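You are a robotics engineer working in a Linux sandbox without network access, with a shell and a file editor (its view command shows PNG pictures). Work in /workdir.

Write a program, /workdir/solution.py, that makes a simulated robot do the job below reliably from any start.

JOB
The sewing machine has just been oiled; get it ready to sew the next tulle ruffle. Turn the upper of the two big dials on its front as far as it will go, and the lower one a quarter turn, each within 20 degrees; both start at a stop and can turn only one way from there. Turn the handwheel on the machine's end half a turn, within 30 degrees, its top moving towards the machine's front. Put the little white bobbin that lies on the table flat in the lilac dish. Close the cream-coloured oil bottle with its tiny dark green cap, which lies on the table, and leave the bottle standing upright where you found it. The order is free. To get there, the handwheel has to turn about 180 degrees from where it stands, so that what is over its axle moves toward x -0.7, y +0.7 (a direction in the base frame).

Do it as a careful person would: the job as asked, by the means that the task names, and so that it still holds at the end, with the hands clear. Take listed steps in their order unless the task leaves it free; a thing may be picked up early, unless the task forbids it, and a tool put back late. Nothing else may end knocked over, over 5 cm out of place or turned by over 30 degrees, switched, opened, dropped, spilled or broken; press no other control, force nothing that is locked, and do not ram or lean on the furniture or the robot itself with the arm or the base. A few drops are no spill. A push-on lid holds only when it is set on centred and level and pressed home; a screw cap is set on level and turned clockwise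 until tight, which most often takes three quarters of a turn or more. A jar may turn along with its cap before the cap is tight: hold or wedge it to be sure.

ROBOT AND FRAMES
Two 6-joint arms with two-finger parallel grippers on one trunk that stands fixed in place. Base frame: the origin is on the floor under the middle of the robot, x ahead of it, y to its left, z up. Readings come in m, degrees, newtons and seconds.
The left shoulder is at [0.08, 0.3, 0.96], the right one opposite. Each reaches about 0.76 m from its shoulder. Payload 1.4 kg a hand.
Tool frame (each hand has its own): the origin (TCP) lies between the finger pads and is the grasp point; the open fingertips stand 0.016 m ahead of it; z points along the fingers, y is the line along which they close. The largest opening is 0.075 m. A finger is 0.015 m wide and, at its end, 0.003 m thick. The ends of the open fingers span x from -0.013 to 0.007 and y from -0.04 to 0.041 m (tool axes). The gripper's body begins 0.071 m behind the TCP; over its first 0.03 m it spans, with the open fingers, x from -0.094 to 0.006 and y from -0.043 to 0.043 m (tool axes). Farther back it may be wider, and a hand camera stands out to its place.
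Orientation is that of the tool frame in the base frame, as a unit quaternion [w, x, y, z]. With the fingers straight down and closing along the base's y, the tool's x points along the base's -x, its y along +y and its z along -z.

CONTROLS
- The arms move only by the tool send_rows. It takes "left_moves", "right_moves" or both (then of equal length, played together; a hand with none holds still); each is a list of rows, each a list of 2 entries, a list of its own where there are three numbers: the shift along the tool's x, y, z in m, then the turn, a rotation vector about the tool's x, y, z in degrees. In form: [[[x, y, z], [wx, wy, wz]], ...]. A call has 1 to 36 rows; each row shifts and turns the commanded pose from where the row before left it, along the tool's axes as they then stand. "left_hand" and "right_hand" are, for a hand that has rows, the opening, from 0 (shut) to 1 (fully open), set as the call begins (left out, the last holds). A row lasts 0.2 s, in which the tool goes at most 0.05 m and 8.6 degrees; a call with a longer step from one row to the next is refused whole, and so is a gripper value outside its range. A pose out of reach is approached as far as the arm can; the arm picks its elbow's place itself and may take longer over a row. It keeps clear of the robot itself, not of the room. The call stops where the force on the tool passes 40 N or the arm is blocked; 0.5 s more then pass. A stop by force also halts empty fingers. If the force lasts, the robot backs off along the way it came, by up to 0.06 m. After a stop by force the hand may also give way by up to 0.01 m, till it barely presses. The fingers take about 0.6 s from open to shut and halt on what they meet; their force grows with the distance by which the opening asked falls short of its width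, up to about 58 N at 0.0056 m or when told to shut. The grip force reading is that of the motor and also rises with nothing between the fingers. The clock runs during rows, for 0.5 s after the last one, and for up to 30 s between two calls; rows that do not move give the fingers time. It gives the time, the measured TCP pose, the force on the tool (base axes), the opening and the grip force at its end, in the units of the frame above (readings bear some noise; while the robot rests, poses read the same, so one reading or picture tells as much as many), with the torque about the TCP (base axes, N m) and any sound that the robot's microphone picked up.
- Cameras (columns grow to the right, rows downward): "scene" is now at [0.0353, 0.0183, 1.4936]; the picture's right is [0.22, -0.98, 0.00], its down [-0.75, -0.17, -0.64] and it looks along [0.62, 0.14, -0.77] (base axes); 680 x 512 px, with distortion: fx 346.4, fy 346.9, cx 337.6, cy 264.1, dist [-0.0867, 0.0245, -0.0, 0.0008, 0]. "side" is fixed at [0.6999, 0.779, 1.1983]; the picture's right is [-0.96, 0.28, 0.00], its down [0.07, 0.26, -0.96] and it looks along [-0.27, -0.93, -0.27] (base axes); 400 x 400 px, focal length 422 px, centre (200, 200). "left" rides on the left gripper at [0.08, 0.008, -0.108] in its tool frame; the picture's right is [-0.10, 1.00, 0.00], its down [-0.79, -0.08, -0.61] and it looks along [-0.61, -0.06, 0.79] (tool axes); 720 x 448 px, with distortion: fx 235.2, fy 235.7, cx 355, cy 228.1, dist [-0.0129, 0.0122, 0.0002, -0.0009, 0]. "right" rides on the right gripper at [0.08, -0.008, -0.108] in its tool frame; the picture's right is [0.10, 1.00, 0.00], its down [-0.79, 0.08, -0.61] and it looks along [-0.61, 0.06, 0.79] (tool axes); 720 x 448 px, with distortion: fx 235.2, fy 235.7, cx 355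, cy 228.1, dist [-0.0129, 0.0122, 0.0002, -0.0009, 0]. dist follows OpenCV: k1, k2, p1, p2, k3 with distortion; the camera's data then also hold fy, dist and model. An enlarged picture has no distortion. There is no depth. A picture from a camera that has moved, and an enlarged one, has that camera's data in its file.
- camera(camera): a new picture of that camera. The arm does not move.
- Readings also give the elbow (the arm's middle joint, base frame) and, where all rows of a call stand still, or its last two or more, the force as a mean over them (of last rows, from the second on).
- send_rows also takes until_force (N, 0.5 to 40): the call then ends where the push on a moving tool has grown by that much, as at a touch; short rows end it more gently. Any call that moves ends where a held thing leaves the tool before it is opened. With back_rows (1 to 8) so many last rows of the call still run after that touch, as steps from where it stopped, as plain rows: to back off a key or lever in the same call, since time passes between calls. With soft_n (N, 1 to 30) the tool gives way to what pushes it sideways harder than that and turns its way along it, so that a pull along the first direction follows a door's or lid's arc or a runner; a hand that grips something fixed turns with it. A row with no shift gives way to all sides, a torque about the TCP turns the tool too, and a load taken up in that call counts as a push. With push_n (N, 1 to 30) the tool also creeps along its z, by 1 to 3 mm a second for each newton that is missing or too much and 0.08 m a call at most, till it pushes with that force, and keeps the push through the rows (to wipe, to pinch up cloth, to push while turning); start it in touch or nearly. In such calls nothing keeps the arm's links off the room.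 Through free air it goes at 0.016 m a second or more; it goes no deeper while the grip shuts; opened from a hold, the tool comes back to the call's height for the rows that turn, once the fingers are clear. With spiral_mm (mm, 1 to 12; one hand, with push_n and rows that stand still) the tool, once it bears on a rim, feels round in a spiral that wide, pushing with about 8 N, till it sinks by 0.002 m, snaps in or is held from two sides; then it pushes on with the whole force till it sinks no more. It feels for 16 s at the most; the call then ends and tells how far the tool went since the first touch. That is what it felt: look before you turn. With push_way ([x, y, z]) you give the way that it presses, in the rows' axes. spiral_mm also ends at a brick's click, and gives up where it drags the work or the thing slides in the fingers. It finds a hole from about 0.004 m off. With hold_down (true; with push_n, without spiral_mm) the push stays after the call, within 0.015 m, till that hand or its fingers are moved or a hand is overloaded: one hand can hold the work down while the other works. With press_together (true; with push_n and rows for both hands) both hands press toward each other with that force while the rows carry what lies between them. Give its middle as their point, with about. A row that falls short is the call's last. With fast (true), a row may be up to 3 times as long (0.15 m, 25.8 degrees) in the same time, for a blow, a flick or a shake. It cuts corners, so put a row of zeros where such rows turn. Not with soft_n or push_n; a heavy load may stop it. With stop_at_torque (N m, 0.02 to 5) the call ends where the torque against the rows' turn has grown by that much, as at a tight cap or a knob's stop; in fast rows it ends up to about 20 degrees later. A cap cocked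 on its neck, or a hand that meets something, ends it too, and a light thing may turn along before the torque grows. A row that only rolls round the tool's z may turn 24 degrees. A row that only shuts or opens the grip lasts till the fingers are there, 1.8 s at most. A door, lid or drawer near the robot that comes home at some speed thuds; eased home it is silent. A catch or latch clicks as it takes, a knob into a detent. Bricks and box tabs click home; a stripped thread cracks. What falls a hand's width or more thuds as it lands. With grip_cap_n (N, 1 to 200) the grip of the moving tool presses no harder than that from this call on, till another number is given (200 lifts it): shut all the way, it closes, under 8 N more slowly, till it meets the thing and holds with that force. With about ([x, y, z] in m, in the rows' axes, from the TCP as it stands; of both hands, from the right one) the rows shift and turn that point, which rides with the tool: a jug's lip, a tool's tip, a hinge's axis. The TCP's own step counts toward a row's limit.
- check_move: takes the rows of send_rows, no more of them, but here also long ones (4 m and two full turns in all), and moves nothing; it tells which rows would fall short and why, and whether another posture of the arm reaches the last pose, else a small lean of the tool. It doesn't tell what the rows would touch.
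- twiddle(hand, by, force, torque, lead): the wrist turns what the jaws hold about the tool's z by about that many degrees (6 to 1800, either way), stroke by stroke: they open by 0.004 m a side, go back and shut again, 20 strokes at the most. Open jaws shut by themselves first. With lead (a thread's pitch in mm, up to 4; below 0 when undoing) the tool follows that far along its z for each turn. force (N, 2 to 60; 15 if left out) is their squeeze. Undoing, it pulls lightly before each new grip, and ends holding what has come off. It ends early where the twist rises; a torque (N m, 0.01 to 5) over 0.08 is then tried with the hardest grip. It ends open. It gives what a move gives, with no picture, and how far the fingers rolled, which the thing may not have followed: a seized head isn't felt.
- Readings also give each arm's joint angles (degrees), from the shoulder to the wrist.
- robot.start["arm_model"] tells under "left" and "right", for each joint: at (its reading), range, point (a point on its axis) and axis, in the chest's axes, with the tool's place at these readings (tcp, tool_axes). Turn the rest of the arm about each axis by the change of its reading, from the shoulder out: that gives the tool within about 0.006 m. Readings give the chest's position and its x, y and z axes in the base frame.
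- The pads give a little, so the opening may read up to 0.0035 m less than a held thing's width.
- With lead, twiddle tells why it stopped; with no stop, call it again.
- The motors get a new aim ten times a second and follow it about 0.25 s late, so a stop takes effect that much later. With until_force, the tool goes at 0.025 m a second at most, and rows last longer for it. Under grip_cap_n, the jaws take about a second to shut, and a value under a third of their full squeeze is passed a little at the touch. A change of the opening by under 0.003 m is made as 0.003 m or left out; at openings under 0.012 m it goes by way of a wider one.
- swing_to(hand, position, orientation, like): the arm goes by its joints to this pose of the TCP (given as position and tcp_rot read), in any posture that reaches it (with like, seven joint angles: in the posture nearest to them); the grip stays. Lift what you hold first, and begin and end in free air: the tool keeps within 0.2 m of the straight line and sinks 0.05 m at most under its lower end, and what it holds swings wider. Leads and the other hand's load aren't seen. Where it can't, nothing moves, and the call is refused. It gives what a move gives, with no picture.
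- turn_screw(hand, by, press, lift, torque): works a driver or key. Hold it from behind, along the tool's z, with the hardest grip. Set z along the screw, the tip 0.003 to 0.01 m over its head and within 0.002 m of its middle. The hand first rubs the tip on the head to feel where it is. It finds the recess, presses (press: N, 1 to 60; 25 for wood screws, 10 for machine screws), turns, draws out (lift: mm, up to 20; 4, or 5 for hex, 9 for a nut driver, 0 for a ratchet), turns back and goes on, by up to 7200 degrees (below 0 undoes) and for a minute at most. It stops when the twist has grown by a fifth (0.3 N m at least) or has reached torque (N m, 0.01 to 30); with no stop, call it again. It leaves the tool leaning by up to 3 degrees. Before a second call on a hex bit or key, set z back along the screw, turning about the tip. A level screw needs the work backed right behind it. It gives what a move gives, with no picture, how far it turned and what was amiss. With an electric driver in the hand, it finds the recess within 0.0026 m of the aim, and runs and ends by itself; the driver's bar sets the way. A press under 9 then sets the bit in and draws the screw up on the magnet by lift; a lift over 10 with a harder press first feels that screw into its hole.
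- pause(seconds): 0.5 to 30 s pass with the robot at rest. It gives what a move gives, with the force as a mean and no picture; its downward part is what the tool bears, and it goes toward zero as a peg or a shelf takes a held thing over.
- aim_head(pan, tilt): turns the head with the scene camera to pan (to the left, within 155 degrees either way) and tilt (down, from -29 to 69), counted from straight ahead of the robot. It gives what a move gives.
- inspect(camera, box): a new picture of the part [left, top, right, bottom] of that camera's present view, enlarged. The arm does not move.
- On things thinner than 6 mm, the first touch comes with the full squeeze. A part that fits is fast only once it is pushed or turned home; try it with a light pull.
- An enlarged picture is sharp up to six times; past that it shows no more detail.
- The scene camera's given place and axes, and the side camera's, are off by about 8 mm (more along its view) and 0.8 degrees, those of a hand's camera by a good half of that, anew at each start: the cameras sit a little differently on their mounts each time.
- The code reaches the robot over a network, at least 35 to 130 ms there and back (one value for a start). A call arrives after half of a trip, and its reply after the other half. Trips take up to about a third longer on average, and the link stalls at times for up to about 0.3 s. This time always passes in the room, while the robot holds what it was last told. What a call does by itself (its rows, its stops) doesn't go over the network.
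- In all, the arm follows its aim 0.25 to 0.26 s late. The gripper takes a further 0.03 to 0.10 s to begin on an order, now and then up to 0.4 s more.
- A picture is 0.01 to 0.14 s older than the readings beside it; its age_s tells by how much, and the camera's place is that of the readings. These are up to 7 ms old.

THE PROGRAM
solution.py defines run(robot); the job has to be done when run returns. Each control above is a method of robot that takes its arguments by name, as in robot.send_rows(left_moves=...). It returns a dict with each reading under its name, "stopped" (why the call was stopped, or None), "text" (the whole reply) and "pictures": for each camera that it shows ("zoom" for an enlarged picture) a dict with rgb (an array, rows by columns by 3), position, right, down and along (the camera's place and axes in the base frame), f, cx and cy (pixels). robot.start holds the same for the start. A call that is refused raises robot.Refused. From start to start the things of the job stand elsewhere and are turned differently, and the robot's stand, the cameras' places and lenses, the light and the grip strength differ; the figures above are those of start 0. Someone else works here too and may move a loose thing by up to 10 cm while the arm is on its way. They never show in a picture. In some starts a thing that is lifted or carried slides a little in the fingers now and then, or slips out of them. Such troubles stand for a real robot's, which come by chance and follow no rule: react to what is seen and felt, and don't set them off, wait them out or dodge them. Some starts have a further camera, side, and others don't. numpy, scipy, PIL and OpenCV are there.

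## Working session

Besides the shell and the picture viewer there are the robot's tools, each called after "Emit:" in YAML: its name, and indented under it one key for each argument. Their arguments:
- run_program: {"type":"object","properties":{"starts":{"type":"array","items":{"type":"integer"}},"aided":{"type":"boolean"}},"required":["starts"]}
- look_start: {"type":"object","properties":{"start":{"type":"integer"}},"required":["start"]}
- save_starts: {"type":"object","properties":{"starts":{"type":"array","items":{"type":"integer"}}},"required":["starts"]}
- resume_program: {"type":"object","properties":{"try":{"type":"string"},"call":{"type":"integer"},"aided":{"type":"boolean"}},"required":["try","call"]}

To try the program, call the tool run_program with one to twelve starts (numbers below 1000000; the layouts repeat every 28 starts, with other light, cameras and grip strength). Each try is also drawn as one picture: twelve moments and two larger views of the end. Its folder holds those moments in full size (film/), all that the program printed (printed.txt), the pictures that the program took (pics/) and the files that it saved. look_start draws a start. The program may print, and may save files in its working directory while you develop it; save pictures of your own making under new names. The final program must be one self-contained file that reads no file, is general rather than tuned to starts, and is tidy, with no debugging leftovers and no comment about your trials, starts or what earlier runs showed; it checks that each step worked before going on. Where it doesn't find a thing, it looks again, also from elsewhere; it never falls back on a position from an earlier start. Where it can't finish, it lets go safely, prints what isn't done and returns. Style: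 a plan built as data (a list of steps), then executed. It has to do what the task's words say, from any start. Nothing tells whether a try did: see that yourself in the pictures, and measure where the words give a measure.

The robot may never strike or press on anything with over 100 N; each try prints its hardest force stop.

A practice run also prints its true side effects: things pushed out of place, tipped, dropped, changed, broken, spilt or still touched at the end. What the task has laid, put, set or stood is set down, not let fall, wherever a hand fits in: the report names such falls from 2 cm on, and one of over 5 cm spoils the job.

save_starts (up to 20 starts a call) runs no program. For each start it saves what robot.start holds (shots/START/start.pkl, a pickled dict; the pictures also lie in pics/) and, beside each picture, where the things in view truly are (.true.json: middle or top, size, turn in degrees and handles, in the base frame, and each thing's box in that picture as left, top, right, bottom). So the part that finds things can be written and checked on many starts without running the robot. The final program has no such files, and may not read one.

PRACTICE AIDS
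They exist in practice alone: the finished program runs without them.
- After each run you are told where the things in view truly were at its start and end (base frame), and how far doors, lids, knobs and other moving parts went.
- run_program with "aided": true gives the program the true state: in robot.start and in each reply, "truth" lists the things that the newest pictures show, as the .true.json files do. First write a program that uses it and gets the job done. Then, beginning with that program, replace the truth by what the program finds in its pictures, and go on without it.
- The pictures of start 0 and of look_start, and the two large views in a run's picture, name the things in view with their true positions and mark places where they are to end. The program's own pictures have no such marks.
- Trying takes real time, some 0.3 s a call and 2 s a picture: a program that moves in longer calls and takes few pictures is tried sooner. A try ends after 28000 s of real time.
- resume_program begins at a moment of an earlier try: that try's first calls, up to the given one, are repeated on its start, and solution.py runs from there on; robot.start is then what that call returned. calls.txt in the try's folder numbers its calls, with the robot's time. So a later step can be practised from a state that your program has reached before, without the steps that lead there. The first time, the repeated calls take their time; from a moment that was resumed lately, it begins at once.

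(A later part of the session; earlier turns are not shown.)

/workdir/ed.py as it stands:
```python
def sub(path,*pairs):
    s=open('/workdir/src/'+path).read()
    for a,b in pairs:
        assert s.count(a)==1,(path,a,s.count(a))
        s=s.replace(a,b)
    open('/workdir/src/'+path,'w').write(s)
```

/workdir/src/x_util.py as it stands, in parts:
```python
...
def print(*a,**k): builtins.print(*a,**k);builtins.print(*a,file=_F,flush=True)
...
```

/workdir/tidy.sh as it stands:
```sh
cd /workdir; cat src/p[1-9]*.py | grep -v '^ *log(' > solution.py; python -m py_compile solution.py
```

```bash
cd /workdir && sed -n 1330,1760p solution.py
```

```text
    return angles[DIALS.index(knob)] if min(matches[0], matches[1 + DIALS.index(knob)]) > 0.6 else None


def measure_knob(bench, knob):
    """How far a knob has been turned, as the head sees it or else a hand."""
    angle = read_angle(bench.machine, knob, bench.glance)
    if angle is None:
        angle = read_angle(bench.machine, knob, face_knob(bench, knob, 30).look)
        bench.park()
    if angle is None:
        raise Trouble(f'the {knob.name} cannot be read')
    expected = bench.angles.get(knob, 0.0)
    bench.angles[knob] = expected + wrap(angle - expected)
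    return bench.angles[knob] - bench.first_angles.setdefault(knob, bench.angles[knob])


def stroke(bench, arm, knob, degrees, points, axes):
    """Take hold of a knob, turn it through some poses and let go; returns whether more strokes may follow."""
    point, facing = points[0], axes[0]
    arm.grip(knob.opening)
    bench.room.travel(arm, arm.inverse(point - STANDOFF * facing[:, 2], facing)[0])
    if knob is HANDWHEEL:
        sight_wheel(bench, arm)
        if arm.stretch(arm.inverse(points, axes)[0], 29).any():
            return True
    arm.slide(point - 0.7 * STANDOFF * facing[:, 2], facing, 0.04)
    arm.settle(point - 0.7 * STANDOFF * facing[:, 2], 0.0015, 4)
    try:
        for beyond in (0.0, 0.003, 0.006, 0.009):
            arm.slide(point + beyond * facing[:, 2], facing, 0.03)
            if not knob.ribbed or (arm.point - point) @ facing[:, 2] < beyond - 0.0035:
                break
        arm.grip(0, 25)
        if abs(arm.width - knob.width) > 0.004:
            raise Trouble(f'the fingers have missed the {knob.name}')
        path = arm.trail(points + arm.point - point + 0.001 * knob.ribbed * facing[:, 2], arm.axes @ facing.T @ axes)
        bench.angles[knob] += degrees
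        with suppress(Stopped):
            arm.follow(path, 0.1, **({'stop_at_torque': 0.4} if knob in DIALS else {}))
            return True
        return False
    finally:
        arm.grip(knob.opening)
        arm.anchor()
        arm.slide(arm.point - STANDOFF * arm.axes[:, 2])


def turn_knob(bench, knob, degrees, tolerance=6):
    """Turn a knob, stroke by stroke, till it stands at some degrees from where it was found."""
    goal = bench.first_angles[knob] + degrees
    arm = face_knob(bench, knob, goal - bench.angles[knob])
    while abs(goal - bench.angles[knob]) > tolerance / 2:
        worth, part, poses = plan_stroke(bench, arm, knob, goal - bench.angles[knob])
        if not worth:
            raise Trouble(f'the {arm.side} hand cannot take the {knob.name} as it stands')
        if not stroke(bench, arm, knob, part, *poses):
            return


def is_turned(bench, knob, degrees, tolerance):
    return abs(measure_knob(bench, knob) - degrees) <= tolerance


def turn_to_stop(bench, dial):
    """Turn a dial a little past the end of its scale, or past where it stands, so that it meets its stop."""
    turn_knob(bench, dial, max(SCALE_END, bench.angles[dial] - bench.first_angles[dial]) + 14)


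def is_at_stop(bench, dial):
    """Whether a dial shows the end of its scale and has stayed behind the hand that would turn it farther."""
    asked = bench.angles.get(dial, 0.0)
    turned = measure_knob(bench, dial)
    if turned < SCALE_END - 8:
        bench.stopped.discard(dial)
    elif asked - bench.angles[dial] > 7:
        bench.stopped.add(dial)
    return dial in bench.stopped


# ---------------------------------------------------------------- carrying small things

HOVER = 0.07
SEATS = {DISH: 0.004, BOTTLE: 0.1255}
DIPS = {BOBBIN: (90, 80, 100, 70, 110, 120, 55), CAP: (45, 50, 55, 60, 70, 80, 42, 40)}
HEADINGS, SLANTS = range(-120, 121, 5), (0.0, 0.5, 1.0, 1.5)
RIGHTINGS = [(180, 45, 125), (0, 125, 45), (180, 55, 125), (0, 115, 42), (180, 42, 115)] + [
    (facing + half, dip, dip) for facing in (0, 90) for dip in (90, 65, 50, 42) for half in (0, 180)]


@dataclass
class Pinch:
    """A way to take or leave a thing: the tool's axes, the step back from it, and how good that is."""
    arm: Arm
    dip: float
    axes: np.ndarray
    back: np.ndarray
    worth: float


def pinch_point(axes, foot):
    """Where the tool stands when the fingers' ends are around an upright thing, level with its foot."""
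    level = np.maximum(-axes[..., 2, 0], 0)
    tip = FINGERTIP + (0.013 * level - 0.001)[..., None] * [1, 0, 0]
    return foot - apply(axes, tip) + ((0.007 - tip[..., 0]) * level)[..., None] * UP


def opening_for(shape):
    return 2 * shape.radius + 0.014


def plan_pinch(bench, arm, dip, shape, foot, ground, hover=HOVER, slants=(0.0,), tried=(), headings=HEADINGS):
    """The roomiest heading for pinching a thing that stands on some ground, in full view of the hand camera."""
    axes = turn(UP, headings) @ pointing(0, dip)
    backs = hover * unit([(1 - slant) * UP - slant * axes[:, :, 2] for slant in slants])
    points = pinch_point(axes, foot + 0.002 * UP) + np.linspace(0, 1, 4)[:, None, None, None] * backs
    joints, reached = arm.inverse(points, axes)
    touch = (shape.name, ground, 'table')
    gaps = bench.room.clearance(arm, joints, opening_for(shape), touch).min(0)
    sights = np.linspace(foot + 0.002 * UP, points + axes @ arm.mount.position, 12)
    usable = reached.all(0) & (bench.room.distance(sights, touch).min((0, 1)) > 0.004)
    strain = np.sum((joints[0, ..., 3:] - [0, 90, 0]) ** 2, -1) / 5e6 + 0.002 * ~arm.allowed(joints, -6).all(0)
    strain += 3e-5 * arm.stretch(joints, 48).max(0) ** 2 + 0.002 * np.array(slants)[:, None]
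    worth = np.where(usable, np.minimum(gaps, 0.025) - strain, -1)
    for pinch in tried:
        worth[(worth > 0) & (pinch.arm is arm) & (np.sum(axes * pinch.axes, (1, 2)) > 2.7)] *= 0.6
    best = np.unravel_index(worth.argmax(), worth.shape)
    return Pinch(arm, dip, axes[best[1]], backs[best], worth[best])


def plan_leave(bench, arm, dip, shape, holder):
    """The pinch for setting a thing onto its seat, with the fingers' backs kept off the holder's rim."""
    return plan_pinch(bench, arm, min(dip, 100), shape, bench.places[holder] + SEATS[holder] * UP, holder.name, 0.05)


def plan_carry(bench, shape, holder):
    """The best pinch for picking a thing up that can also set it into its holder; those tried before count less."""
    plans = []
    for dip in DIPS[shape]:
        for arm in bench.arms:
            take = plan_pinch(bench, arm, dip, shape, bench.places[shape], 'table', slants=SLANTS,
                              tried=bench.pinches[shape])
            leave = plan_leave(bench, arm, dip, shape, holder)
            plans.append(replace(take, worth=min(take.worth, leave.worth) + 0.05 * (take.worth + leave.worth)))
        best = max(plans, key=lambda plan: plan.worth)
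        if best.worth > 0.018:
            break
    if best.worth < -0.003:
        raise Trouble(f'no hand has room to take the {shape.name}')
    bench.pinches[shape].append(best)
    return best


def hover_at(bench, pinch, point):
    joints, _ = pinch.arm.inverse(point + pinch.back, pinch.axes)
    bench.room.travel(pinch.arm, joints)


def sight(arm, shape, foot, reach, **options):
    """Where a standing thing is, as measured by a hand camera within reach of where it is expected."""
    top = shape.profile[-1][1]
    focus = foot + max(top - 0.03, top / 2) * UP
    view = arm.look(focus, 2 * reach + 3.5 * shape.radius)
    freedom = view.towards(focus) * [[reach], [reach], [0.015]]
    seen, axis, match = trace(view, shape, foot, freedom, tilt=5 * (shape is BOTTLE), **options)
    if match < 0.38:
        raise Trouble(f'the {shape.name} is not where it was')
    return seen + SEATS.get(shape, 0.0) * (axis - UP)


def close_in(pinch, shape, foot, rise):
    """Bring the open fingers around a thing, some way above its foot, measuring it on the way; returns its foot."""
    arm, axes = pinch.arm, pinch.axes
    foot = sight(arm, shape, foot, 0.025)
    above = (shape.profile[-1][1] + 0.004) * UP
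    arm.slide(pinch_point(axes, foot) + above + 0.1 * pinch.back, axes, 0.05)
    foot = sight(arm, shape, foot, 0.012)
    arm.settle(pinch_point(axes, foot) + above, 0.0015)
    arm.slide(pinch_point(axes, foot) + rise * UP, axes, 0.02)
    miss = arm.settle(pinch_point(axes, foot) + rise * UP, 0.0015)
    if np.linalg.norm(miss) > 0.005:
        arm.slide(arm.point + pinch.back)
        raise Trouble(f'the fingers do not get around the {shape.name}')
    return sight(arm, shape, foot, 0.008)


class Load:
    """A thing in the fingers, with its foot and its axis in the tool's axes."""

    def __init__(self, arm, shape, place):
        self.arm, self.shape = arm, shape
        self.foot, self.axis = ((shape.foot(place) - arm.point) @ arm.axes) * [1, 0, 1], shape.axis @ arm.axes

    @property
    def held(self):
        return 1.1 * self.shape.radius < self.arm.width < opening_for(self.shape) - 0.008

    def check(self):
        if not self.held:
            raise Trouble(f'the {self.shape.name} is not in the fingers')

    def remeasure(self):
        """Look whether the thing has slid in the fingers."""
        self.check()
        point, axes = self.arm.point, self.arm.axes
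        foot, axis = point + axes @ self.foot, axes @ self.axis
        view = self.arm.look(foot + self.shape.middle * axis, 0.05)
        seen, _, match = trace(view, self.shape, foot, view.towards(foot) * [[0.003], [0.008], [0.0003]], axis)
        if match > 0.3:
            self.foot = (seen - point) @ axes

    def tool_point(self, foot, axes):
        """Where the tool stands when the thing rests on a place, on its lower edge if it is tilted."""
        return foot - axes @ self.foot + self.shape.radius * np.linalg.norm((axes @ self.axis)[:2]) * UP

    def release(self, back):
        self.arm.grip(opening_for(self.shape) - 0.004)
        self.arm.slide(self.arm.point + back, speed=0.05)


def approach(bench, load, dip, holder):
    """Carry a load to above its holder, wherever that now stands; returns the pinch and the holder's foot."""
    for _ in range(3):
        pinch = plan_leave(bench, load.arm, dip, load.shape, holder)
        if pinch.worth < -0.005:
            break
        hover_at(bench, pinch, load.tool_point(bench.places[holder] + SEATS[holder] * UP, pinch.axes))
        load.check()
        with suppress(Trouble):
            return pinch, sight(load.arm, holder, bench.places[holder], 0.025)
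        if not bench.spot_from_head(holder):
            break
    raise Trouble(f'the {holder.name} is out of sight or out of reach')


def set_into(bench, load, dip, holder):
    """Lower a load onto its seat in a holder and let go."""
    arm, height = load.arm, SEATS[holder] * UP
    pinch, foot = approach(bench, load, dip, holder)
    for _ in range(3):
        arm.slide(load.tool_point(foot + height + 0.022 * UP, pinch.axes), pinch.axes, 0.04)
        load.remeasure()
        foot = sight(arm, holder, foot, 0.012)
        arm.settle(load.tool_point(foot + height + 0.016 * UP, pinch.axes))
        arm.slide(load.tool_point(foot + height, pinch.axes), pinch.axes, 0.015)
        arm.grip(0)
        load.remeasure()
        foot = sight(arm, holder, foot, 0.012, hidden=lambda points: points[:, 2] > foot[2] + 0.12)
        miss = arm.point - load.tool_point(foot + height, arm.axes)
        if np.linalg.norm(miss[:2]) < 0.006 and miss[2] < 0.005:
            return load.release(pinch.back)
    raise Trouble(f'the {load.shape.name} does not go down onto the {holder.name}')


def set_down(bench, load, pinch, place):
    """Lower a load till it touches the table, and let go."""
    arm = load.arm
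    hover_at(bench, pinch, load.tool_point(place, pinch.axes))
    arm.slide(load.tool_point(place + 0.01 * UP, pinch.axes), pinch.axes, 0.03)
    arm.command([arm.aim] * 10, push_n=3, push_way=(-UP @ arm.axes).tolist())
    arm.anchor()
    load.release(pinch.back)


@contextmanager
def picked_up(bench, pinch, shape):
    """Lift a thing from the table as a load; it is put back unless it has been let go by the end."""
    arm = pinch.arm
    arm.grip(opening_for(shape))
    hover_at(bench, pinch, pinch_point(pinch.axes, bench.places[shape]))
    place = close_in(pinch, bench.poses[shape], bench.places[shape], 0.002)
    arm.grip(0, 12)
    load = Load(arm, bench.poses[shape], place)
    del bench.room.blocks[shape.name]
    try:
        arm.slide(arm.point + pinch.back)
        load.check()
        yield load
    finally:
        if load.held:
            with suppress(Trouble):
                arm.slide(arm.point + 0.03 * UP)
            set_down(bench, load, pinch, place)


def plan_righting(bench, shape):
    """The pinches for taking a toppled thing and for leaving it on bare wood, and the place for that.

    A change of dip between both turns it nearly upright. Where no hand can do that, it is laid down handier first.
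    """
    lying, view = bench.poses[shape], bench.glance(WORKSPACE, 0.6)
    places = grid(np.arange(0.26, 0.5, 0.04), np.arange(-0.2, 0.45, 0.04), [TABLE])
    wood = view.sample(WOOD.likeness(view), places[:, None] + ring(0.05)).mean(1)
    room = np.minimum(bench.room.distance(places, ('table', shape.name)), 0.12) * (wood > 0.9)
    places = places[np.argsort(-room)[:min(np.sum(room > 0.03), 25)]]
    for (facing, dip, later_dip), arm in product(RIGHTINGS, bench.arms):
        take = plan_pinch(bench, arm, dip, shape, bench.places[shape], 'table', slants=SLANTS,
                          headings=lying.heading + facing + np.array([0, -10, 10]))
        for place in places if take.worth > 0.003 else ():
            leave = plan_pinch(bench, arm, later_dip, shape, place, 'table')
            if leave.worth > 0.003:
                return take, leave, place
    raise Trouble(f'no hand has room to take the toppled {shape.name}')


def find_upright(bench, shape):
    """Find a thing on the table, and stand it up if it has toppled."""
    for _ in range(4):
        bench.find(shape)
        if bench.poses[shape] is shape:
            return
        take, leave, place = plan_righting(bench, shape)
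        with picked_up(bench, take, shape) as load:
            set_down(bench, load, leave, place)
        bench.note(shape, place)
        bench.park()
    raise Trouble(f'the {shape.name} does not stand up')


def carry(bench, shape, holder):
    """Pick a thing up from the table and set it into a holder."""
    bench.find(holder)
    find_upright(bench, shape)
    pinch = plan_carry(bench, shape, holder)
    with picked_up(bench, pinch, shape) as load:
        set_into(bench, load, pinch.dip, holder)


def is_seated(bench, shape, holder):
    """Whether the head sees a thing sitting upright on its seat in a holder."""
    seat = bench.find(holder) + SEATS[holder] * UP
    view = bench.glance(seat + shape.middle * UP, 0.09)
    _, _, match = trace(view, shape, seat, np.diag([1, 1, 0]) * (0.016 if holder is DISH else 0.004))
    return match > 0.5


def press_cap(bench):
    """Take the cap from above, press it home, and see that it lifts the bottle with it."""
    seat = bench.places[BOTTLE] + SEATS[BOTTLE] * UP
    pinches = [plan_pinch(bench, arm, dip, CAP, seat + 0.004 * UP, BOTTLE.name, 0.028)
               for arm in bench.arms for dip in (90, 85, 80, 75, 70)]
    pinch = max(pinches, key=lambda pinch: min(pinch.worth, 0.012) + pinch.dip / 2000 + pinch.worth / 10)
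    if pinch.worth < 0.002:
        raise Trouble('no hand can get above the bottle')
    arm = pinch.arm
    arm.grip(opening_for(CAP))
    hover_at(bench, pinch, pinch_point(pinch.axes, seat + 0.004 * UP))
    foot = close_in(pinch, CAP, seat, 0.006)
    arm.grip(0, 30)
    load, rest = Load(arm, CAP, foot), arm.point
    try:
        load.check()
        for force in (8, 16, 24, 30, 15, 0):
            joints = arm.trail([np.r_[rest[:2], arm.point[2]]], [pinch.axes])[0]
            arm.steer([arm.bearing(joints, -force * UP, FINGERTIP)], 0.03)
        heights = []
        for lift in (0.0, 0.009):
            arm.slide(rest + lift * UP, pinch.axes, 0.02)
            arm.settle(rest + lift * UP, 0.002)
            bottle = sight(arm, BOTTLE, foot + (lift / 2 - SEATS[BOTTLE]) * UP, 0.012,
                           hidden=lambda points: points[:, 2] > foot[2] - 0.004)
            heights.append([arm.point[2], bottle[2]])
        hand, bottle = np.diff(heights, axis=0)[0]
        bench.cap_holds = bottle > 0.6 * hand > 0.003
    finally:
        arm.slide(rest, pinch.axes, 0.015)
        arm.settle(rest - 0.001 * UP, 0.002, 3)
        load.release(0.7 * pinch.back)


def close_bottle(bench):
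    if not is_seated(bench, CAP, BOTTLE):
        carry(bench, CAP, BOTTLE)
        bench.park()
    press_cap(bench)


def is_closed(bench):
    return bench.cap_holds and is_seated(bench, CAP, BOTTLE)


# ---------------------------------------------------------------- the plan

@dataclass(frozen=True)
class Step:
    """A part of the job, with the function that does it and the one that checks it; both take the arguments."""
    what: str
    act: object
    is_done: object
    arguments: tuple = ()


PLAN = [
    Step('turn the upper dial as far as it will go', turn_to_stop, is_at_stop, (UPPER_DIAL,)),
    Step('turn the lower dial a quarter turn', turn_knob, is_turned, (LOWER_DIAL, 90, 8)),
    Step('turn the handwheel half a turn', turn_knob, is_turned, (HANDWHEEL, 180, 14)),
    Step('lay the bobbin in the dish', carry, is_seated, (BOBBIN, DISH)),
    Step('close the oil bottle', close_bottle, is_closed),
]


def work_at(bench, step, attempts):
    """Act until a step is seen to be done; returns whether it is."""
    for attempt in range(attempts + 1):
        try:
            bench.park()
            bench.look_around()
            if step.is_done(bench, *step.arguments):
                return True
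            if attempt < attempts:
                step.act(bench, *step.arguments)
        except (Trouble, ValueError, bench.robot.Refused) as trouble:
            print(f'{step.what}: {trouble}')
    return False


def run(robot):
    bench = Bench(robot)
    left_to_do = PLAN
    try:
        clear_view(bench)
        survey(bench)
        for attempts in (4, 2):
            left_to_do = [step for step in PLAN if not work_at(bench, step, attempts)]
    except (Trouble, ValueError, robot.Refused) as trouble:
        print(trouble)
    for step in left_to_do:
        print(f'Not done: {step.what}.')
```

```bash
cd /workdir && python - <<'EOF'
from ed import sub
import inspect
print(inspect.getsource(sub))
EOF
grep -n "RIGHTINGS = " -B2 -A3 src/p8_things.py
```

```text
def sub(path,*pairs):
    s=open('/workdir/src/'+path).read()
    for a,b in pairs:
        assert s.count(a)==1,(path,a,s.count(a))
        s=s.replace(a,b)
    open('/workdir/src/'+path,'w').write(s)

7-DIPS = {BOBBIN: (90, 80, 100, 70, 110, 120, 55), CAP: (45, 50, 55, 60, 70, 80, 42, 40)}
8-HEADINGS, SLANTS = range(-120, 121, 5), (0.0, 0.5, 1.0, 1.5)
9:RIGHTINGS = [(180, 45, 125), (0, 125, 45), (180, 55, 125), (0, 115, 42), (180, 42, 115)] + [
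10-    (facing + half, dip, dip) for facing in (0, 90) for dip in (90, 65, 50, 42) for half in (0, 180)]
11-
12-
```

```bash
cd /workdir && python - <<'EOF'
from ed import sub
sub('p8_things.py', ("RIGHTINGS = [(180, 45, 125)", "# Ways to handle a toppled thing: the fingers' heading from its own, their dip to take it and their dip to leave it.\nRIGHTINGS = [(180, 45, 125)"))
EOF
sh tidy.sh && python scan.py; awk 'length>120' solution.py | wc -l; cp solution.py old/final_f.py; rm -rf old/src_f; cp -r src old/src_f
python - <<'EOF'
for s in (155561, 612040, 380242, 907232, 471208, 229375, 733011, 58109, 990418, 304757, 861203, 129690):
    print(s, s%28)
EOF
```

```text
unused def run
undefined set()
0
155561 21
612040 16
380242 2
907232 4
471208 24
229375 27
733011 27
58109 9
990418 2
304757 5
861203 7
129690 22
```

Emit:
run_program:
  starts: [155561,612040,380242,907232,471208,229375]

```text
start 155561: the program ran to its end; ended at 500 s after 309 calls; force stops 0; side effects: none; picture: runs/048_start155561/film.png
truly, at the start (base frame, m): stitch length dial middle [0.631, 0.174, 0.971], turned to 0.0 degrees (shut 0.0, open 180.0); stitch pattern dial middle [0.628, 0.172, 0.873], turned to 0.0 degrees (shut 0.0, open 180.0); handwheel middle [0.628, 0.059, 0.964], turned to 0.0 degrees (shut 0.0, open 360.0); wound bobbin middle [0.205, 0.115, 0.756], turned -94.0 degrees; lilac dish top [0.371, 0.165, 0.754], turned -112.0 degrees; machine oil bottle middle [0.362, 0.033, 0.818], turned 112.0 degrees; lilac dish middle [0.371, 0.165, 0.761], turned -112.0 degrees; gathered tulle ruffle middle [0.54, 0.408, 0.78], its own corners [[0.445, 0.379, 0.751], [0.574, 0.498, 0.786], [0.581, 0.505, 0.812], [0.464, 0.399, 0.816]], 44% lying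 open; starch spray bottle middle [0.486, -0.101, 0.865], turned 173.0 degrees; starch spray trigger middle [0.489, -0.079, 0.94], turned to -0.0 degrees (shut 0.0, open 22.0); starch spray bottle middle [0.568, -0.099, 0.865], turned 177.0 degrees; flowered saucer middle [0.498, 0.1, 0.764], turned -135.0 degrees; starch spray trigger middle [0.569, -0.077, 0.94], turned to -0.0 degrees (shut 0.0, open 22.0); power switch middle [0.604, 0.098, 0.861], turned to 14.0 degrees (shut -14.0, open 14.0); bobbin winder middle [0.64, 0.121, 1.029], slid to 0.0 (shut 0.0, open 0.008); oil bottle cap middle [0.523, -0.014, 0.757], turned -135.0 degrees
truly, at the end (base frame, m): stitch length dial middle [0.631, 0.174, 0.971], turned to 179.8 degrees (shut 0.0, open 180.0); stitch pattern dial middle [0.628, 0.172, 0.873], turned to 89.8 degrees (shut 0.0, open 180.0); handwheel middle [0.628, 0.059, 0.964], turned to 179.5 degrees (shut 0.0, open 360.0); wound bobbin middle [0.369, 0.165, 0.76], turned -9.0 degrees; lilac dish top [0.371, 0.165, 0.754], turned -112.0 degrees; machine oil bottle middle [0.359, 0.029, 0.818], turned 110.0 degrees; starch spray trigger middle [0.489, -0.079, 0.94], turned to -0.0 degrees (shut 0.0, open 22.0); tulle roll middle [0.474, -0.672, 1.22], turned -135.0 degrees; starch spray trigger middle [0.569, -0.077, 0.94], turned to -0.0 degrees (shut 0.0, open 22.0); starch spray bottle middle [0.486, -0.101, 0.865], turned 173.0 degrees; starch spray bottle middle [0.568, -0.099, 0.865], turned 177.0 degrees; tulle roll middle [0.417, -0.771, 1.22], turned -135.0 degrees
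truly, parts that move: stitch length dial turns from 0 (shut) to 180 (open) degrees: 0 at the start, 0 to 179.8 on the way, 179.8 at the end; stitch pattern dial turns from 0 (shut) to 180 (open) degrees: 0 at the start, 0 to 89.8 on the way, 89.8 at the end; handwheel turns from 0 (shut) to 360 (open) degrees: 0 at the start, 0 to 179.5 on the way, 179.5 at the end; starch spray trigger turns from 0 (shut) to 22 (open) degrees: -0 at the start, -0 to -0 on the way, -0 at the end; starch spray trigger turns from 0 (shut) to 22 (open) degrees: -0 at the start, -0 to -0 on the way, -0 at the end; power switch turns from -14 (shut) to 14 (open) degrees: 14 at the start, 14 to 14 on the way, 14 at the end; bobbin winder slides from 0 (shut) to 8 (open) mm: 0 at the start, 0 to 0 on the way, 0 at the end; winder shaft turns from 0 (shut) to 360 (open) degrees: -0 at the start, -0 to -0 on the way, 0 at the end

start 612040: the program ran to its end; ended at 661 s after 415 calls; force stops 0; side effects: none; picture: runs/048_start612040/film.png
truly, at the start (base frame, m): stitch length dial middle [0.772, 0.103, 0.971], turned to 0.0 degrees (shut 0.0, open 180.0); stitch pattern dial middle [0.77, 0.101, 0.873], turned to 0.0 degrees (shut 0.0, open 180.0); handwheel middle [0.769, -0.012, 0.964], turned to 0.0 degrees (shut 0.0, open 360.0); wound bobbin middle [0.494, 0.068, 0.756], turned 160.0 degrees; lilac dish top [0.464, 0.165, 0.754], turned 23.0 degrees; machine oil bottle middle [0.425, -0.018, 0.818], turned -140.0 degrees; lilac dish middle [0.464, 0.165, 0.761], turned 23.0 degrees; starch spray bottle middle [0.627, -0.172, 0.865], turned 173.0 degrees; starch spray trigger middle [0.63, -0.15, 0.94], turned to -0.0 degrees (shut 0.0, open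 22.0); gathered tulle ruffle middle [0.681, 0.338, 0.78], its own corners [[0.586, 0.308, 0.751], [0.715, 0.427, 0.786], [0.722, 0.435, 0.812], [0.605, 0.328, 0.816]], 44% lying open; starch spray bottle middle [0.709, -0.169, 0.865], turned 177.0 degrees; starch spray trigger middle [0.71, -0.148, 0.94], turned to -0.0 degrees (shut 0.0, open 22.0); sewing machine plug middle [0.272, 0.06, 0.668], turned -45.0 degrees; oil bottle cap middle [0.665, -0.085, 0.757], turned -135.0 degrees; flowered saucer middle [0.639, 0.029, 0.764], turned -135.0 degrees; power switch middle [0.746, 0.027, 0.861], turned to 14.0 degrees (shut -14.0, open 14.0)
truly, at the end (base frame, m): stitch length dial middle [0.773, 0.103, 0.971], turned to 180.0 degrees (shut 0.0, open 180.0); stitch pattern dial middle [0.77, 0.101, 0.873], turned to 90.0 degrees (shut 0.0, open 180.0); handwheel middle [0.769, -0.012, 0.964], turned to 182.3 degrees (shut 0.0, open 360.0); wound bobbin middle [0.461, 0.167, 0.76], turned 171.0 degrees; lilac dish top [0.464, 0.165, 0.754], turned 23.0 degrees; machine oil bottle middle [0.419, -0.02, 0.818], turned -141.0 degrees; starch spray trigger middle [0.63, -0.15, 0.94], turned to -0.0 degrees (shut 0.0, open 22.0); starch spray bottle middle [0.627, -0.172, 0.865], turned 173.0 degrees; starch spray trigger middle [0.71, -0.148, 0.94], turned to -0.0 degrees (shut 0.0, open 22.0); oil bottle cap middle [0.419, -0.02, 0.883], turned -95.0 degrees; starch spray bottle middle [0.709, -0.169, 0.865], turned 177.0 degrees; tulle roll middle [0.615, -0.742, 1.22], turned -135.0 degrees
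truly, parts that move: stitch length dial turns from 0 (shut) to 180 (open) degrees: 0 at the start, 0 to 180 on the way, 180 at the end; stitch pattern dial turns from 0 (shut) to 180 (open) degrees: 0 at the start, 0 to 90.7 on the way, 90 at the end; handwheel turns from 0 (shut) to 360 (open) degrees: 0 at the start, 0 to 224.3 on the way, 182.3 at the end; starch spray trigger turns from 0 (shut) to 22 (open) degrees: -0 at the start, -0 to -0 on the way, -0 at the end; starch spray trigger turns from 0 (shut) to 22 (open) degrees: -0 at the start, -0 to -0 on the way, -0 at the end; power switch turns from -14 (shut) to 14 (open) degrees: 14 at the start, 14 to 14 on the way, 14 at the end; speed slider slides from 22 (shut) to 44 (open) mm: 22 at the start, 22 to 22 on the way, 22 at the end; bobbin winder slides from 0 (shut) to 8 (open) mm: 0 at the start, 0 to 0 on the way, 0 at the end

start 380242: the program ran to its end; ended at 559 s after 349 calls; force stops 0; side effects: none; picture: runs/048_start380242/film.png
truly, at the start (base frame, m): stitch length dial middle [0.772, 0.103, 0.971], turned to 0.0 degrees (shut 0.0, open 180.0); stitch pattern dial middle [0.77, 0.101, 0.873], turned to 0.0 degrees (shut 0.0, open 180.0); handwheel middle [0.769, -0.012, 0.964], turned to 0.0 degrees (shut 0.0, open 360.0); wound bobbin middle [0.337, 0.033, 0.756], turned -56.0 degrees; lilac dish top [0.459, 0.156, 0.754], turned 53.0 degrees; machine oil bottle middle [0.4, -0.037, 0.818], turned -63.0 degrees; lilac dish middle [0.459, 0.156, 0.761], turned 53.0 degrees; starch spray bottle middle [0.627, -0.172, 0.865], turned 173.0 degrees; starch spray trigger middle [0.63, -0.15, 0.94], turned to -0.0 degrees (shut 0.0, open 22.0); gathered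 tulle ruffle middle [0.681, 0.338, 0.78], its own corners [[0.586, 0.308, 0.751], [0.715, 0.427, 0.786], [0.722, 0.435, 0.812], [0.605, 0.328, 0.816]], 44% lying open; starch spray bottle middle [0.709, -0.169, 0.865], turned 177.0 degrees; sewing machine plug middle [0.272, 0.06, 0.668], turned -45.0 degrees; starch spray trigger middle [0.71, -0.148, 0.94], turned to -0.0 degrees (shut 0.0, open 22.0); oil bottle cap middle [0.665, -0.085, 0.757], turned -135.0 degrees; flowered saucer middle [0.639, 0.029, 0.764], turned -135.0 degrees; power switch middle [0.746, 0.027, 0.861], turned to 14.0 degrees (shut -14.0, open 14.0)
truly, at the end (base frame, m): stitch length dial middle [0.772, 0.103, 0.971], turned to 179.9 degrees (shut 0.0, open 180.0); stitch pattern dial middle [0.77, 0.101, 0.873], turned to 90.1 degrees (shut 0.0, open 180.0); handwheel middle [0.769, -0.012, 0.964], turned to 172.1 degrees (shut 0.0, open 360.0); wound bobbin middle [0.459, 0.155, 0.76], turned -106.0 degrees; lilac dish top [0.459, 0.156, 0.754], turned 53.0 degrees; machine oil bottle middle [0.398, -0.033, 0.818], turned -62.0 degrees; starch spray trigger middle [0.63, -0.15, 0.94], turned to -0.0 degrees (shut 0.0, open 22.0); starch spray bottle middle [0.627, -0.172, 0.865], turned 173.0 degrees; oil bottle cap middle [0.398, -0.033, 0.883], turned -87.0 degrees; starch spray trigger middle [0.71, -0.148, 0.94], turned to -0.0 degrees (shut 0.0, open 22.0); starch spray bottle middle [0.709, -0.169, 0.865], turned 177.0 degrees; tulle roll middle [0.615, -0.742, 1.22], turned -135.0 degrees
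truly, parts that move: stitch length dial turns from 0 (shut) to 180 (open) degrees: 0 at the start, 0 to 179.9 on the way, 179.9 at the end; stitch pattern dial turns from 0 (shut) to 180 (open) degrees: 0 at the start, 0 to 91.1 on the way, 90.1 at the end; handwheel turns from 0 (shut) to 360 (open) degrees: 0 at the start, -0.2 to 172.1 on the way, 172.1 at the end; starch spray trigger turns from 0 (shut) to 22 (open) degrees: -0 at the start, -0 to -0 on the way, -0 at the end; starch spray trigger turns from 0 (shut) to 22 (open) degrees: -0 at the start, -0 to -0 on the way, -0 at the end; power switch turns from -14 (shut) to 14 (open) degrees: 14 at the start, 14 to 14 on the way, 14 at the end; starch spray trigger turns from 0 (shut) to 22 (open) degrees: -0 at the start, -0 to -0 on the way, -0 at the end; bobbin winder slides from 0 (shut) to 8 (open) mm: 0 at the start, 0 to 0 on the way, 0 at the end

start 907232: the program ran to its end; ended at 601 s after 366 calls; force stops 0; side effects: none; picture: runs/048_start907232/film.png
truly, at the start (base frame, m): stitch length dial middle [0.772, 0.103, 0.971], turned to 0.0 degrees (shut 0.0, open 180.0); stitch pattern dial middle [0.77, 0.101, 0.873], turned to 0.0 degrees (shut 0.0, open 180.0); handwheel middle [0.769, -0.012, 0.964], turned to 0.0 degrees (shut 0.0, open 360.0); wound bobbin middle [0.353, 0.117, 0.756], turned 98.0 degrees; lilac dish top [0.466, 0.125, 0.754], turned 2.0 degrees; machine oil bottle middle [0.455, -0.016, 0.818], turned -106.0 degrees; lilac dish middle [0.466, 0.125, 0.761], turned 2.0 degrees; starch spray bottle middle [0.627, -0.172, 0.865], turned 173.0 degrees; starch spray trigger middle [0.63, -0.15, 0.94], turned to -0.0 degrees (shut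 0.0, open 22.0); gathered tulle ruffle middle [0.681, 0.338, 0.78], its own corners [[0.586, 0.308, 0.751], [0.715, 0.427, 0.786], [0.722, 0.435, 0.812], [0.605, 0.328, 0.816]], 44% lying open; starch spray bottle middle [0.709, -0.169, 0.865], turned 177.0 degrees; sewing machine plug middle [0.272, 0.06, 0.668], turned -45.0 degrees; starch spray trigger middle [0.71, -0.148, 0.94], turned to -0.0 degrees (shut 0.0, open 22.0); oil bottle cap middle [0.665, -0.085, 0.757], turned -135.0 degrees; flowered saucer middle [0.639, 0.029, 0.764], turned -135.0 degrees; power switch middle [0.746, 0.027, 0.861], turned to 14.0 degrees (shut -14.0, open 14.0)
truly, at the end (base frame, m): stitch length dial middle [0.772, 0.103, 0.971], turned to 179.9 degrees (shut 0.0, open 180.0); stitch pattern dial middle [0.77, 0.101, 0.873], turned to 90.0 degrees (shut 0.0, open 180.0); handwheel middle [0.769, -0.012, 0.964], turned to 186.7 degrees (shut 0.0, open 360.0); wound bobbin middle [0.463, 0.128, 0.76], turned 111.0 degrees; lilac dish top [0.466, 0.125, 0.754], turned 2.0 degrees; machine oil bottle middle [0.453, -0.019, 0.818], turned -107.0 degrees; starch spray trigger middle [0.63, -0.15, 0.94], turned to -0.0 degrees (shut 0.0, open 22.0); starch spray bottle middle [0.627, -0.172, 0.865], turned 173.0 degrees; starch spray trigger middle [0.71, -0.148, 0.94], turned to -0.0 degrees (shut 0.0, open 22.0); oil bottle cap middle [0.453, -0.019, 0.883], turned -102.0 degrees; starch spray bottle middle [0.709, -0.169, 0.865], turned 177.0 degrees; tulle roll middle [0.615, -0.742, 1.22], turned -135.0 degrees
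truly, parts that move: stitch length dial turns from 0 (shut) to 180 (open) degrees: 0 at the start, 0 to 179.9 on the way, 179.9 at the end; stitch pattern dial turns from 0 (shut) to 180 (open) degrees: 0 at the start, 0 to 90.4 on the way, 90 at the end; handwheel turns from 0 (shut) to 360 (open) degrees: 0 at the start, -0.2 to 186.7 on the way, 186.7 at the end; starch spray trigger turns from 0 (shut) to 22 (open) degrees: -0 at the start, -0 to -0 on the way, -0 at the end; starch spray trigger turns from 0 (shut) to 22 (open) degrees: -0 at the start, -0 to -0 on the way, -0 at the end; power switch turns from -14 (shut) to 14 (open) degrees: 14 at the start, 14 to 14 on the way, 14 at the end; bobbin winder slides from 0 (shut) to 8 (open) mm: 0 at the start, 0 to 0 on the way, 0 at the end; speed slider slides from 22 (shut) to 44 (open) mm: 22 at the start, 22 to 22 on the way, 22 at the end

start 471208: the program ran to its end; ended at 678 s after 428 calls; force stops 0; side effects: none; picture: runs/048_start471208/film.png
truly, at the start (base frame, m): stitch length dial middle [0.772, 0.103, 0.971], turned to 0.0 degrees (shut 0.0, open 180.0); stitch pattern dial middle [0.77, 0.101, 0.873], turned to 0.0 degrees (shut 0.0, open 180.0); handwheel middle [0.769, -0.012, 0.964], turned to 0.0 degrees (shut 0.0, open 360.0); wound bobbin middle [0.327, 0.046, 0.756], turned -137.0 degrees; lilac dish top [0.412, 0.149, 0.754], turned -35.0 degrees; machine oil bottle middle [0.43, -0.007, 0.818], turned -85.0 degrees; lilac dish middle [0.412, 0.149, 0.761], turned -35.0 degrees; starch spray bottle middle [0.627, -0.172, 0.865], turned 173.0 degrees; starch spray trigger middle [0.63, -0.15, 0.94], turned to -0.0 degrees (shut 0.0, open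 22.0); gathered tulle ruffle middle [0.681, 0.338, 0.78], its own corners [[0.586, 0.308, 0.751], [0.715, 0.427, 0.786], [0.722, 0.435, 0.812], [0.605, 0.328, 0.816]], 44% lying open; starch spray bottle middle [0.709, -0.169, 0.865], turned 177.0 degrees; sewing machine plug middle [0.272, 0.06, 0.668], turned -45.0 degrees; starch spray trigger middle [0.71, -0.148, 0.94], turned to -0.0 degrees (shut 0.0, open 22.0); oil bottle cap middle [0.665, -0.085, 0.757], turned -135.0 degrees; flowered saucer middle [0.639, 0.029, 0.764], turned -135.0 degrees; power switch middle [0.746, 0.027, 0.861], turned to 14.0 degrees (shut -14.0, open 14.0)
truly, at the end (base frame, m): stitch length dial middle [0.772, 0.103, 0.971], turned to 179.7 degrees (shut 0.0, open 180.0); stitch pattern dial middle [0.77, 0.101, 0.873], turned to 89.8 degrees (shut 0.0, open 180.0); handwheel middle [0.769, -0.012, 0.964], turned to 177.5 degrees (shut 0.0, open 360.0); wound bobbin middle [0.41, 0.15, 0.76], turned 129.0 degrees; lilac dish top [0.412, 0.149, 0.754], turned -35.0 degrees; machine oil bottle middle [0.425, -0.012, 0.818], turned -86.0 degrees; starch spray trigger middle [0.63, -0.15, 0.94], turned to -0.0 degrees (shut 0.0, open 22.0); starch spray bottle middle [0.627, -0.172, 0.865], turned 173.0 degrees; starch spray trigger middle [0.71, -0.148, 0.94], turned to -0.0 degrees (shut 0.0, open 22.0); oil bottle cap middle [0.425, -0.012, 0.883], turned -84.0 degrees; starch spray bottle middle [0.709, -0.169, 0.865], turned 177.0 degrees
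truly, parts that move: stitch length dial turns from 0 (shut) to 180 (open) degrees: 0 at the start, 0 to 179.7 on the way, 179.7 at the end; stitch pattern dial turns from 0 (shut) to 180 (open) degrees: 0 at the start, 0 to 89.8 on the way, 89.8 at the end; handwheel turns from 0 (shut) to 360 (open) degrees: 0 at the start, 0 to 177.5 on the way, 177.5 at the end; starch spray trigger turns from 0 (shut) to 22 (open) degrees: -0 at the start, -0 to -0 on the way, -0 at the end; starch spray trigger turns from 0 (shut) to 22 (open) degrees: -0 at the start, -0 to -0 on the way, -0 at the end; power switch turns from -14 (shut) to 14 (open) degrees: 14 at the start, 14 to 14 on the way, 14 at the end; speed slider slides from 22 (shut) to 44 (open) mm: 22 at the start, 22 to 22 on the way, 22 at the end; bobbin winder slides from 0 (shut) to 8 (open) mm: 0 at the start, 0 to 0 on the way, 0 at the end
lay the bobbin in the dish: the left arm was stopped (stopped in row 7 (left hand): the held thing left the tool; the commanded pose is now the measured one)
lay the bobbin in the dish: the bobbin is nowhere to be seen

start 229375: the program ran to its end; ended at 500 s after 316 calls; force stops 0; side effects: none; picture: runs/048_start229375/film.png
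truly, at the start (base frame, m): stitch length dial middle [0.596, 0.138, 0.971], turned to 0.0 degrees (shut 0.0, open 180.0); stitch pattern dial middle [0.593, 0.137, 0.873], turned to 0.0 degrees (shut 0.0, open 180.0); handwheel middle [0.592, 0.024, 0.964], turned to 0.0 degrees (shut 0.0, open 360.0); wound bobbin middle [0.18, 0.134, 0.756], turned -133.0 degrees; lilac dish top [0.242, 0.216, 0.754], turned 135.0 degrees; machine oil bottle middle [0.333, -0.104, 0.818], turned -96.0 degrees; starch spray bottle middle [0.451, -0.136, 0.865], turned 173.0 degrees; gathered tulle ruffle middle [0.504, 0.373, 0.78], its own corners [[0.41, 0.344, 0.751], [0.538, 0.463, 0.786], [0.546, 0.47, 0.812], [0.429, 0.363, 0.816]], 44% lying open; starch spray trigger middle [0.453, -0.115, 0.94], turned to -0.0 degrees (shut 0.0, open 22.0); starch spray bottle middle [0.532, -0.134, 0.865], turned 177.0 degrees; lilac dish middle [0.242, 0.216, 0.761], turned 135.0 degrees; starch spray trigger middle [0.534, -0.112, 0.94], turned to -0.0 degrees (shut 0.0, open 22.0); sewing pin middle [0.451, 0.066, 0.757], turned -178.0 degrees; flowered saucer middle [0.462, 0.064, 0.764], turned -135.0 degrees; oil bottle cap middle [0.488, -0.049, 0.757], turned -135.0 degrees; power switch middle [0.569, 0.063, 0.861], turned to 14.0 degrees (shut -14.0, open 14.0)
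truly, at the end (base frame, m): stitch length dial middle [0.596, 0.138, 0.971], turned to 179.5 degrees (shut 0.0, open 180.0); stitch pattern dial middle [0.593, 0.137, 0.873], turned to 89.9 degrees (shut 0.0, open 180.0); handwheel middle [0.592, 0.024, 0.964], turned to 181.0 degrees (shut 0.0, open 360.0); wound bobbin middle [0.238, 0.218, 0.76], turned -151.0 degrees; lilac dish top [0.242, 0.216, 0.754], turned 135.0 degrees; machine oil bottle middle [0.333, -0.106, 0.818], turned -96.0 degrees; starch spray trigger middle [0.453, -0.115, 0.94], turned to -0.0 degrees (shut 0.0, open 22.0); starch spray trigger middle [0.534, -0.112, 0.94], turned to -0.0 degrees (shut 0.0, open 22.0); starch spray bottle middle [0.451, -0.136, 0.865], turned 173.0 degrees; oil bottle cap middle [0.333, -0.106, 0.883], turned -70.0 degrees; tulle roll middle [0.438, -0.707, 1.22], turned -135.0 degrees; starch spray bottle middle [0.532, -0.134, 0.865], turned 177.0 degrees; gathered tulle ruffle middle [0.504, 0.373, 0.779], its own corners [[0.408, 0.344, 0.751], [0.539, 0.463, 0.786], [0.545, 0.47, 0.811], [0.428, 0.364, 0.815]], 44% lying open
truly, parts that move: stitch length dial turns from 0 (shut) to 180 (open) degrees: 0 at the start, 0 to 179.5 on the way, 179.5 at the end; stitch pattern dial turns from 0 (shut) to 180 (open) degrees: 0 at the start, 0 to 89.9 on the way, 89.9 at the end; handwheel turns from 0 (shut) to 360 (open) degrees: 0 at the start, -0.1 to 181 on the way, 181 at the end; starch spray trigger turns from 0 (shut) to 22 (open) degrees: -0 at the start, -0 to -0 on the way, -0 at the end; starch spray trigger turns from 0 (shut) to 22 (open) degrees: -0 at the start, -0 to -0 on the way, -0 at the end; power switch turns from -14 (shut) to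 14 (open) degrees: 14 at the start, 14 to 14 on the way, 14 at the end; bobbin winder slides from 0 (shut) to 8 (open) mm: 0 at the start, 0 to 0 on the way, 0 at the end; winder shaft turns from 0 (shut) to 360 (open) degrees: -0 at the start, -0 to -0 on the way, 0 at the end
```

```bash
cd /workdir && ls runs | tail -8 && ls runs/048_start155561/pics | tail -6 && cat runs/048_start471208/printed.txt && head -c 1500 runs/048_start612040/calls.txt && cat lg.sh lr.sh
```

```text
047_start2
047_start24
048_start155561
048_start229375
048_start380242
048_start471208
048_start612040
048_start907232
346_zoom.json
346_zoom.png
347_zoom.json
347_zoom.png
348_zoom.json
348_zoom.png
lay the bobbin in the dish: the left arm was stopped (stopped in row 7 (left hand): the held thing left the tool; the commanded pose is now the measured one)
lay the bobbin in the dish: the bobbin is nowhere to be seen
1 0.8 s swing_to
2 2.4 s send_rows
3 6.3 s send_rows
4 6.4 s inspect
5 7.2 s swing_to
6 8.8 s send_rows
7 12.3 s send_rows
8 12.3 s inspect
9 13.6 s aim_head
10 13.7 s camera
11 14.0 s inspect
12 14.4 s inspect
13 14.5 s camera
14 14.6 s inspect
15 18.8 s inspect
16 19.4 s inspect
17 20.2 s inspect
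18 21.1 s swing_to
19 24.9 s send_rows
20 24.9 s camera
21 26.6 s swing_to
22 30.2 s send_rows
23 31.0 s swing_to
24 34.6 s send_rows
25 34.6 s camera
26 36.3 s swing_to
27 39.9 s send_rows
28 39.9 s inspect
29 43.2 s send_rows
30 44.0 s swing_to
31 48.6 s send_rows
32 48.6 s inspect
33 49.2 s inspect
34 52.5 s send_rows
35 53.3 s swing_to
36 55.0 s send_rows
37 59.3 s send_rows
38 60.9 s send_rows
39 62.1 s send_rows
40 63.2 s send_rows
41 65.8 s send_rows
42 68.3 s send_rows
43 77.3 s send_rows
44 79.0 s send_rows
45 79.8 s swing_to
46 81.8 s send_rows
47 84.0 s send_rows
48 84.7 s swing_to
49 88.8 s send_rows
50 90.2 s send_rows
51 91.8 s send_rows
52 92.9 s send_rows
53 95.5 s send_rows
54 98.0 s send_rows
55 105.3 s send_rows
56 106.0 s swing_to
57 107.8 s send_rows
58 108.5 s swing_to
59 110.5 s send_rows
60 111.3 s swing_to
61 115.9 s send_rows
62 115.9 s camera
63 116.0 s inspect
64 119.0 s inspect
65 119.4 s camera
66 119.4 s inspect
67 122.6 s inspect
68 127.9 s send_rows
69 128.6 s swing_to
70 133.3 s send_rows
71 133.4 s inspect
72 133.8 s inspect
73 141.2 s send_rows
74 142.0 s swing_to
75 143.5 s send_rows
76 145.0 s send_rows
77 146.2 s send_rows
78 148.9 s send_rows# lg.sh run-glob : compact log
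for d in runs/$1; do echo == $d; grep -v -e "^spot" -e "^seated" -e "^  fit" -e "^ push" -e "^mount" -e "^machine" -e "^SOUND.*click" -e "^read \[" -e "^ low" -e "^ over" $d/log.txt | cut -c1-${2:-130}; done
for r in runs/$1; do echo == $r; grep "^DROP\|^TROUBLE\|^righting\|^spot cap\|^spot bob\|^ gripped\|^ left\|^ touch\|^seated\|^close\|^lay\|^True\|^False\|^SOUND" $r/log.txt | sed 's/, (\[[^]]*0.81[0-9]*\], [-0-9.]*, [0-9]*)//' | tr -s ' ' | cut -c1-130; done
```

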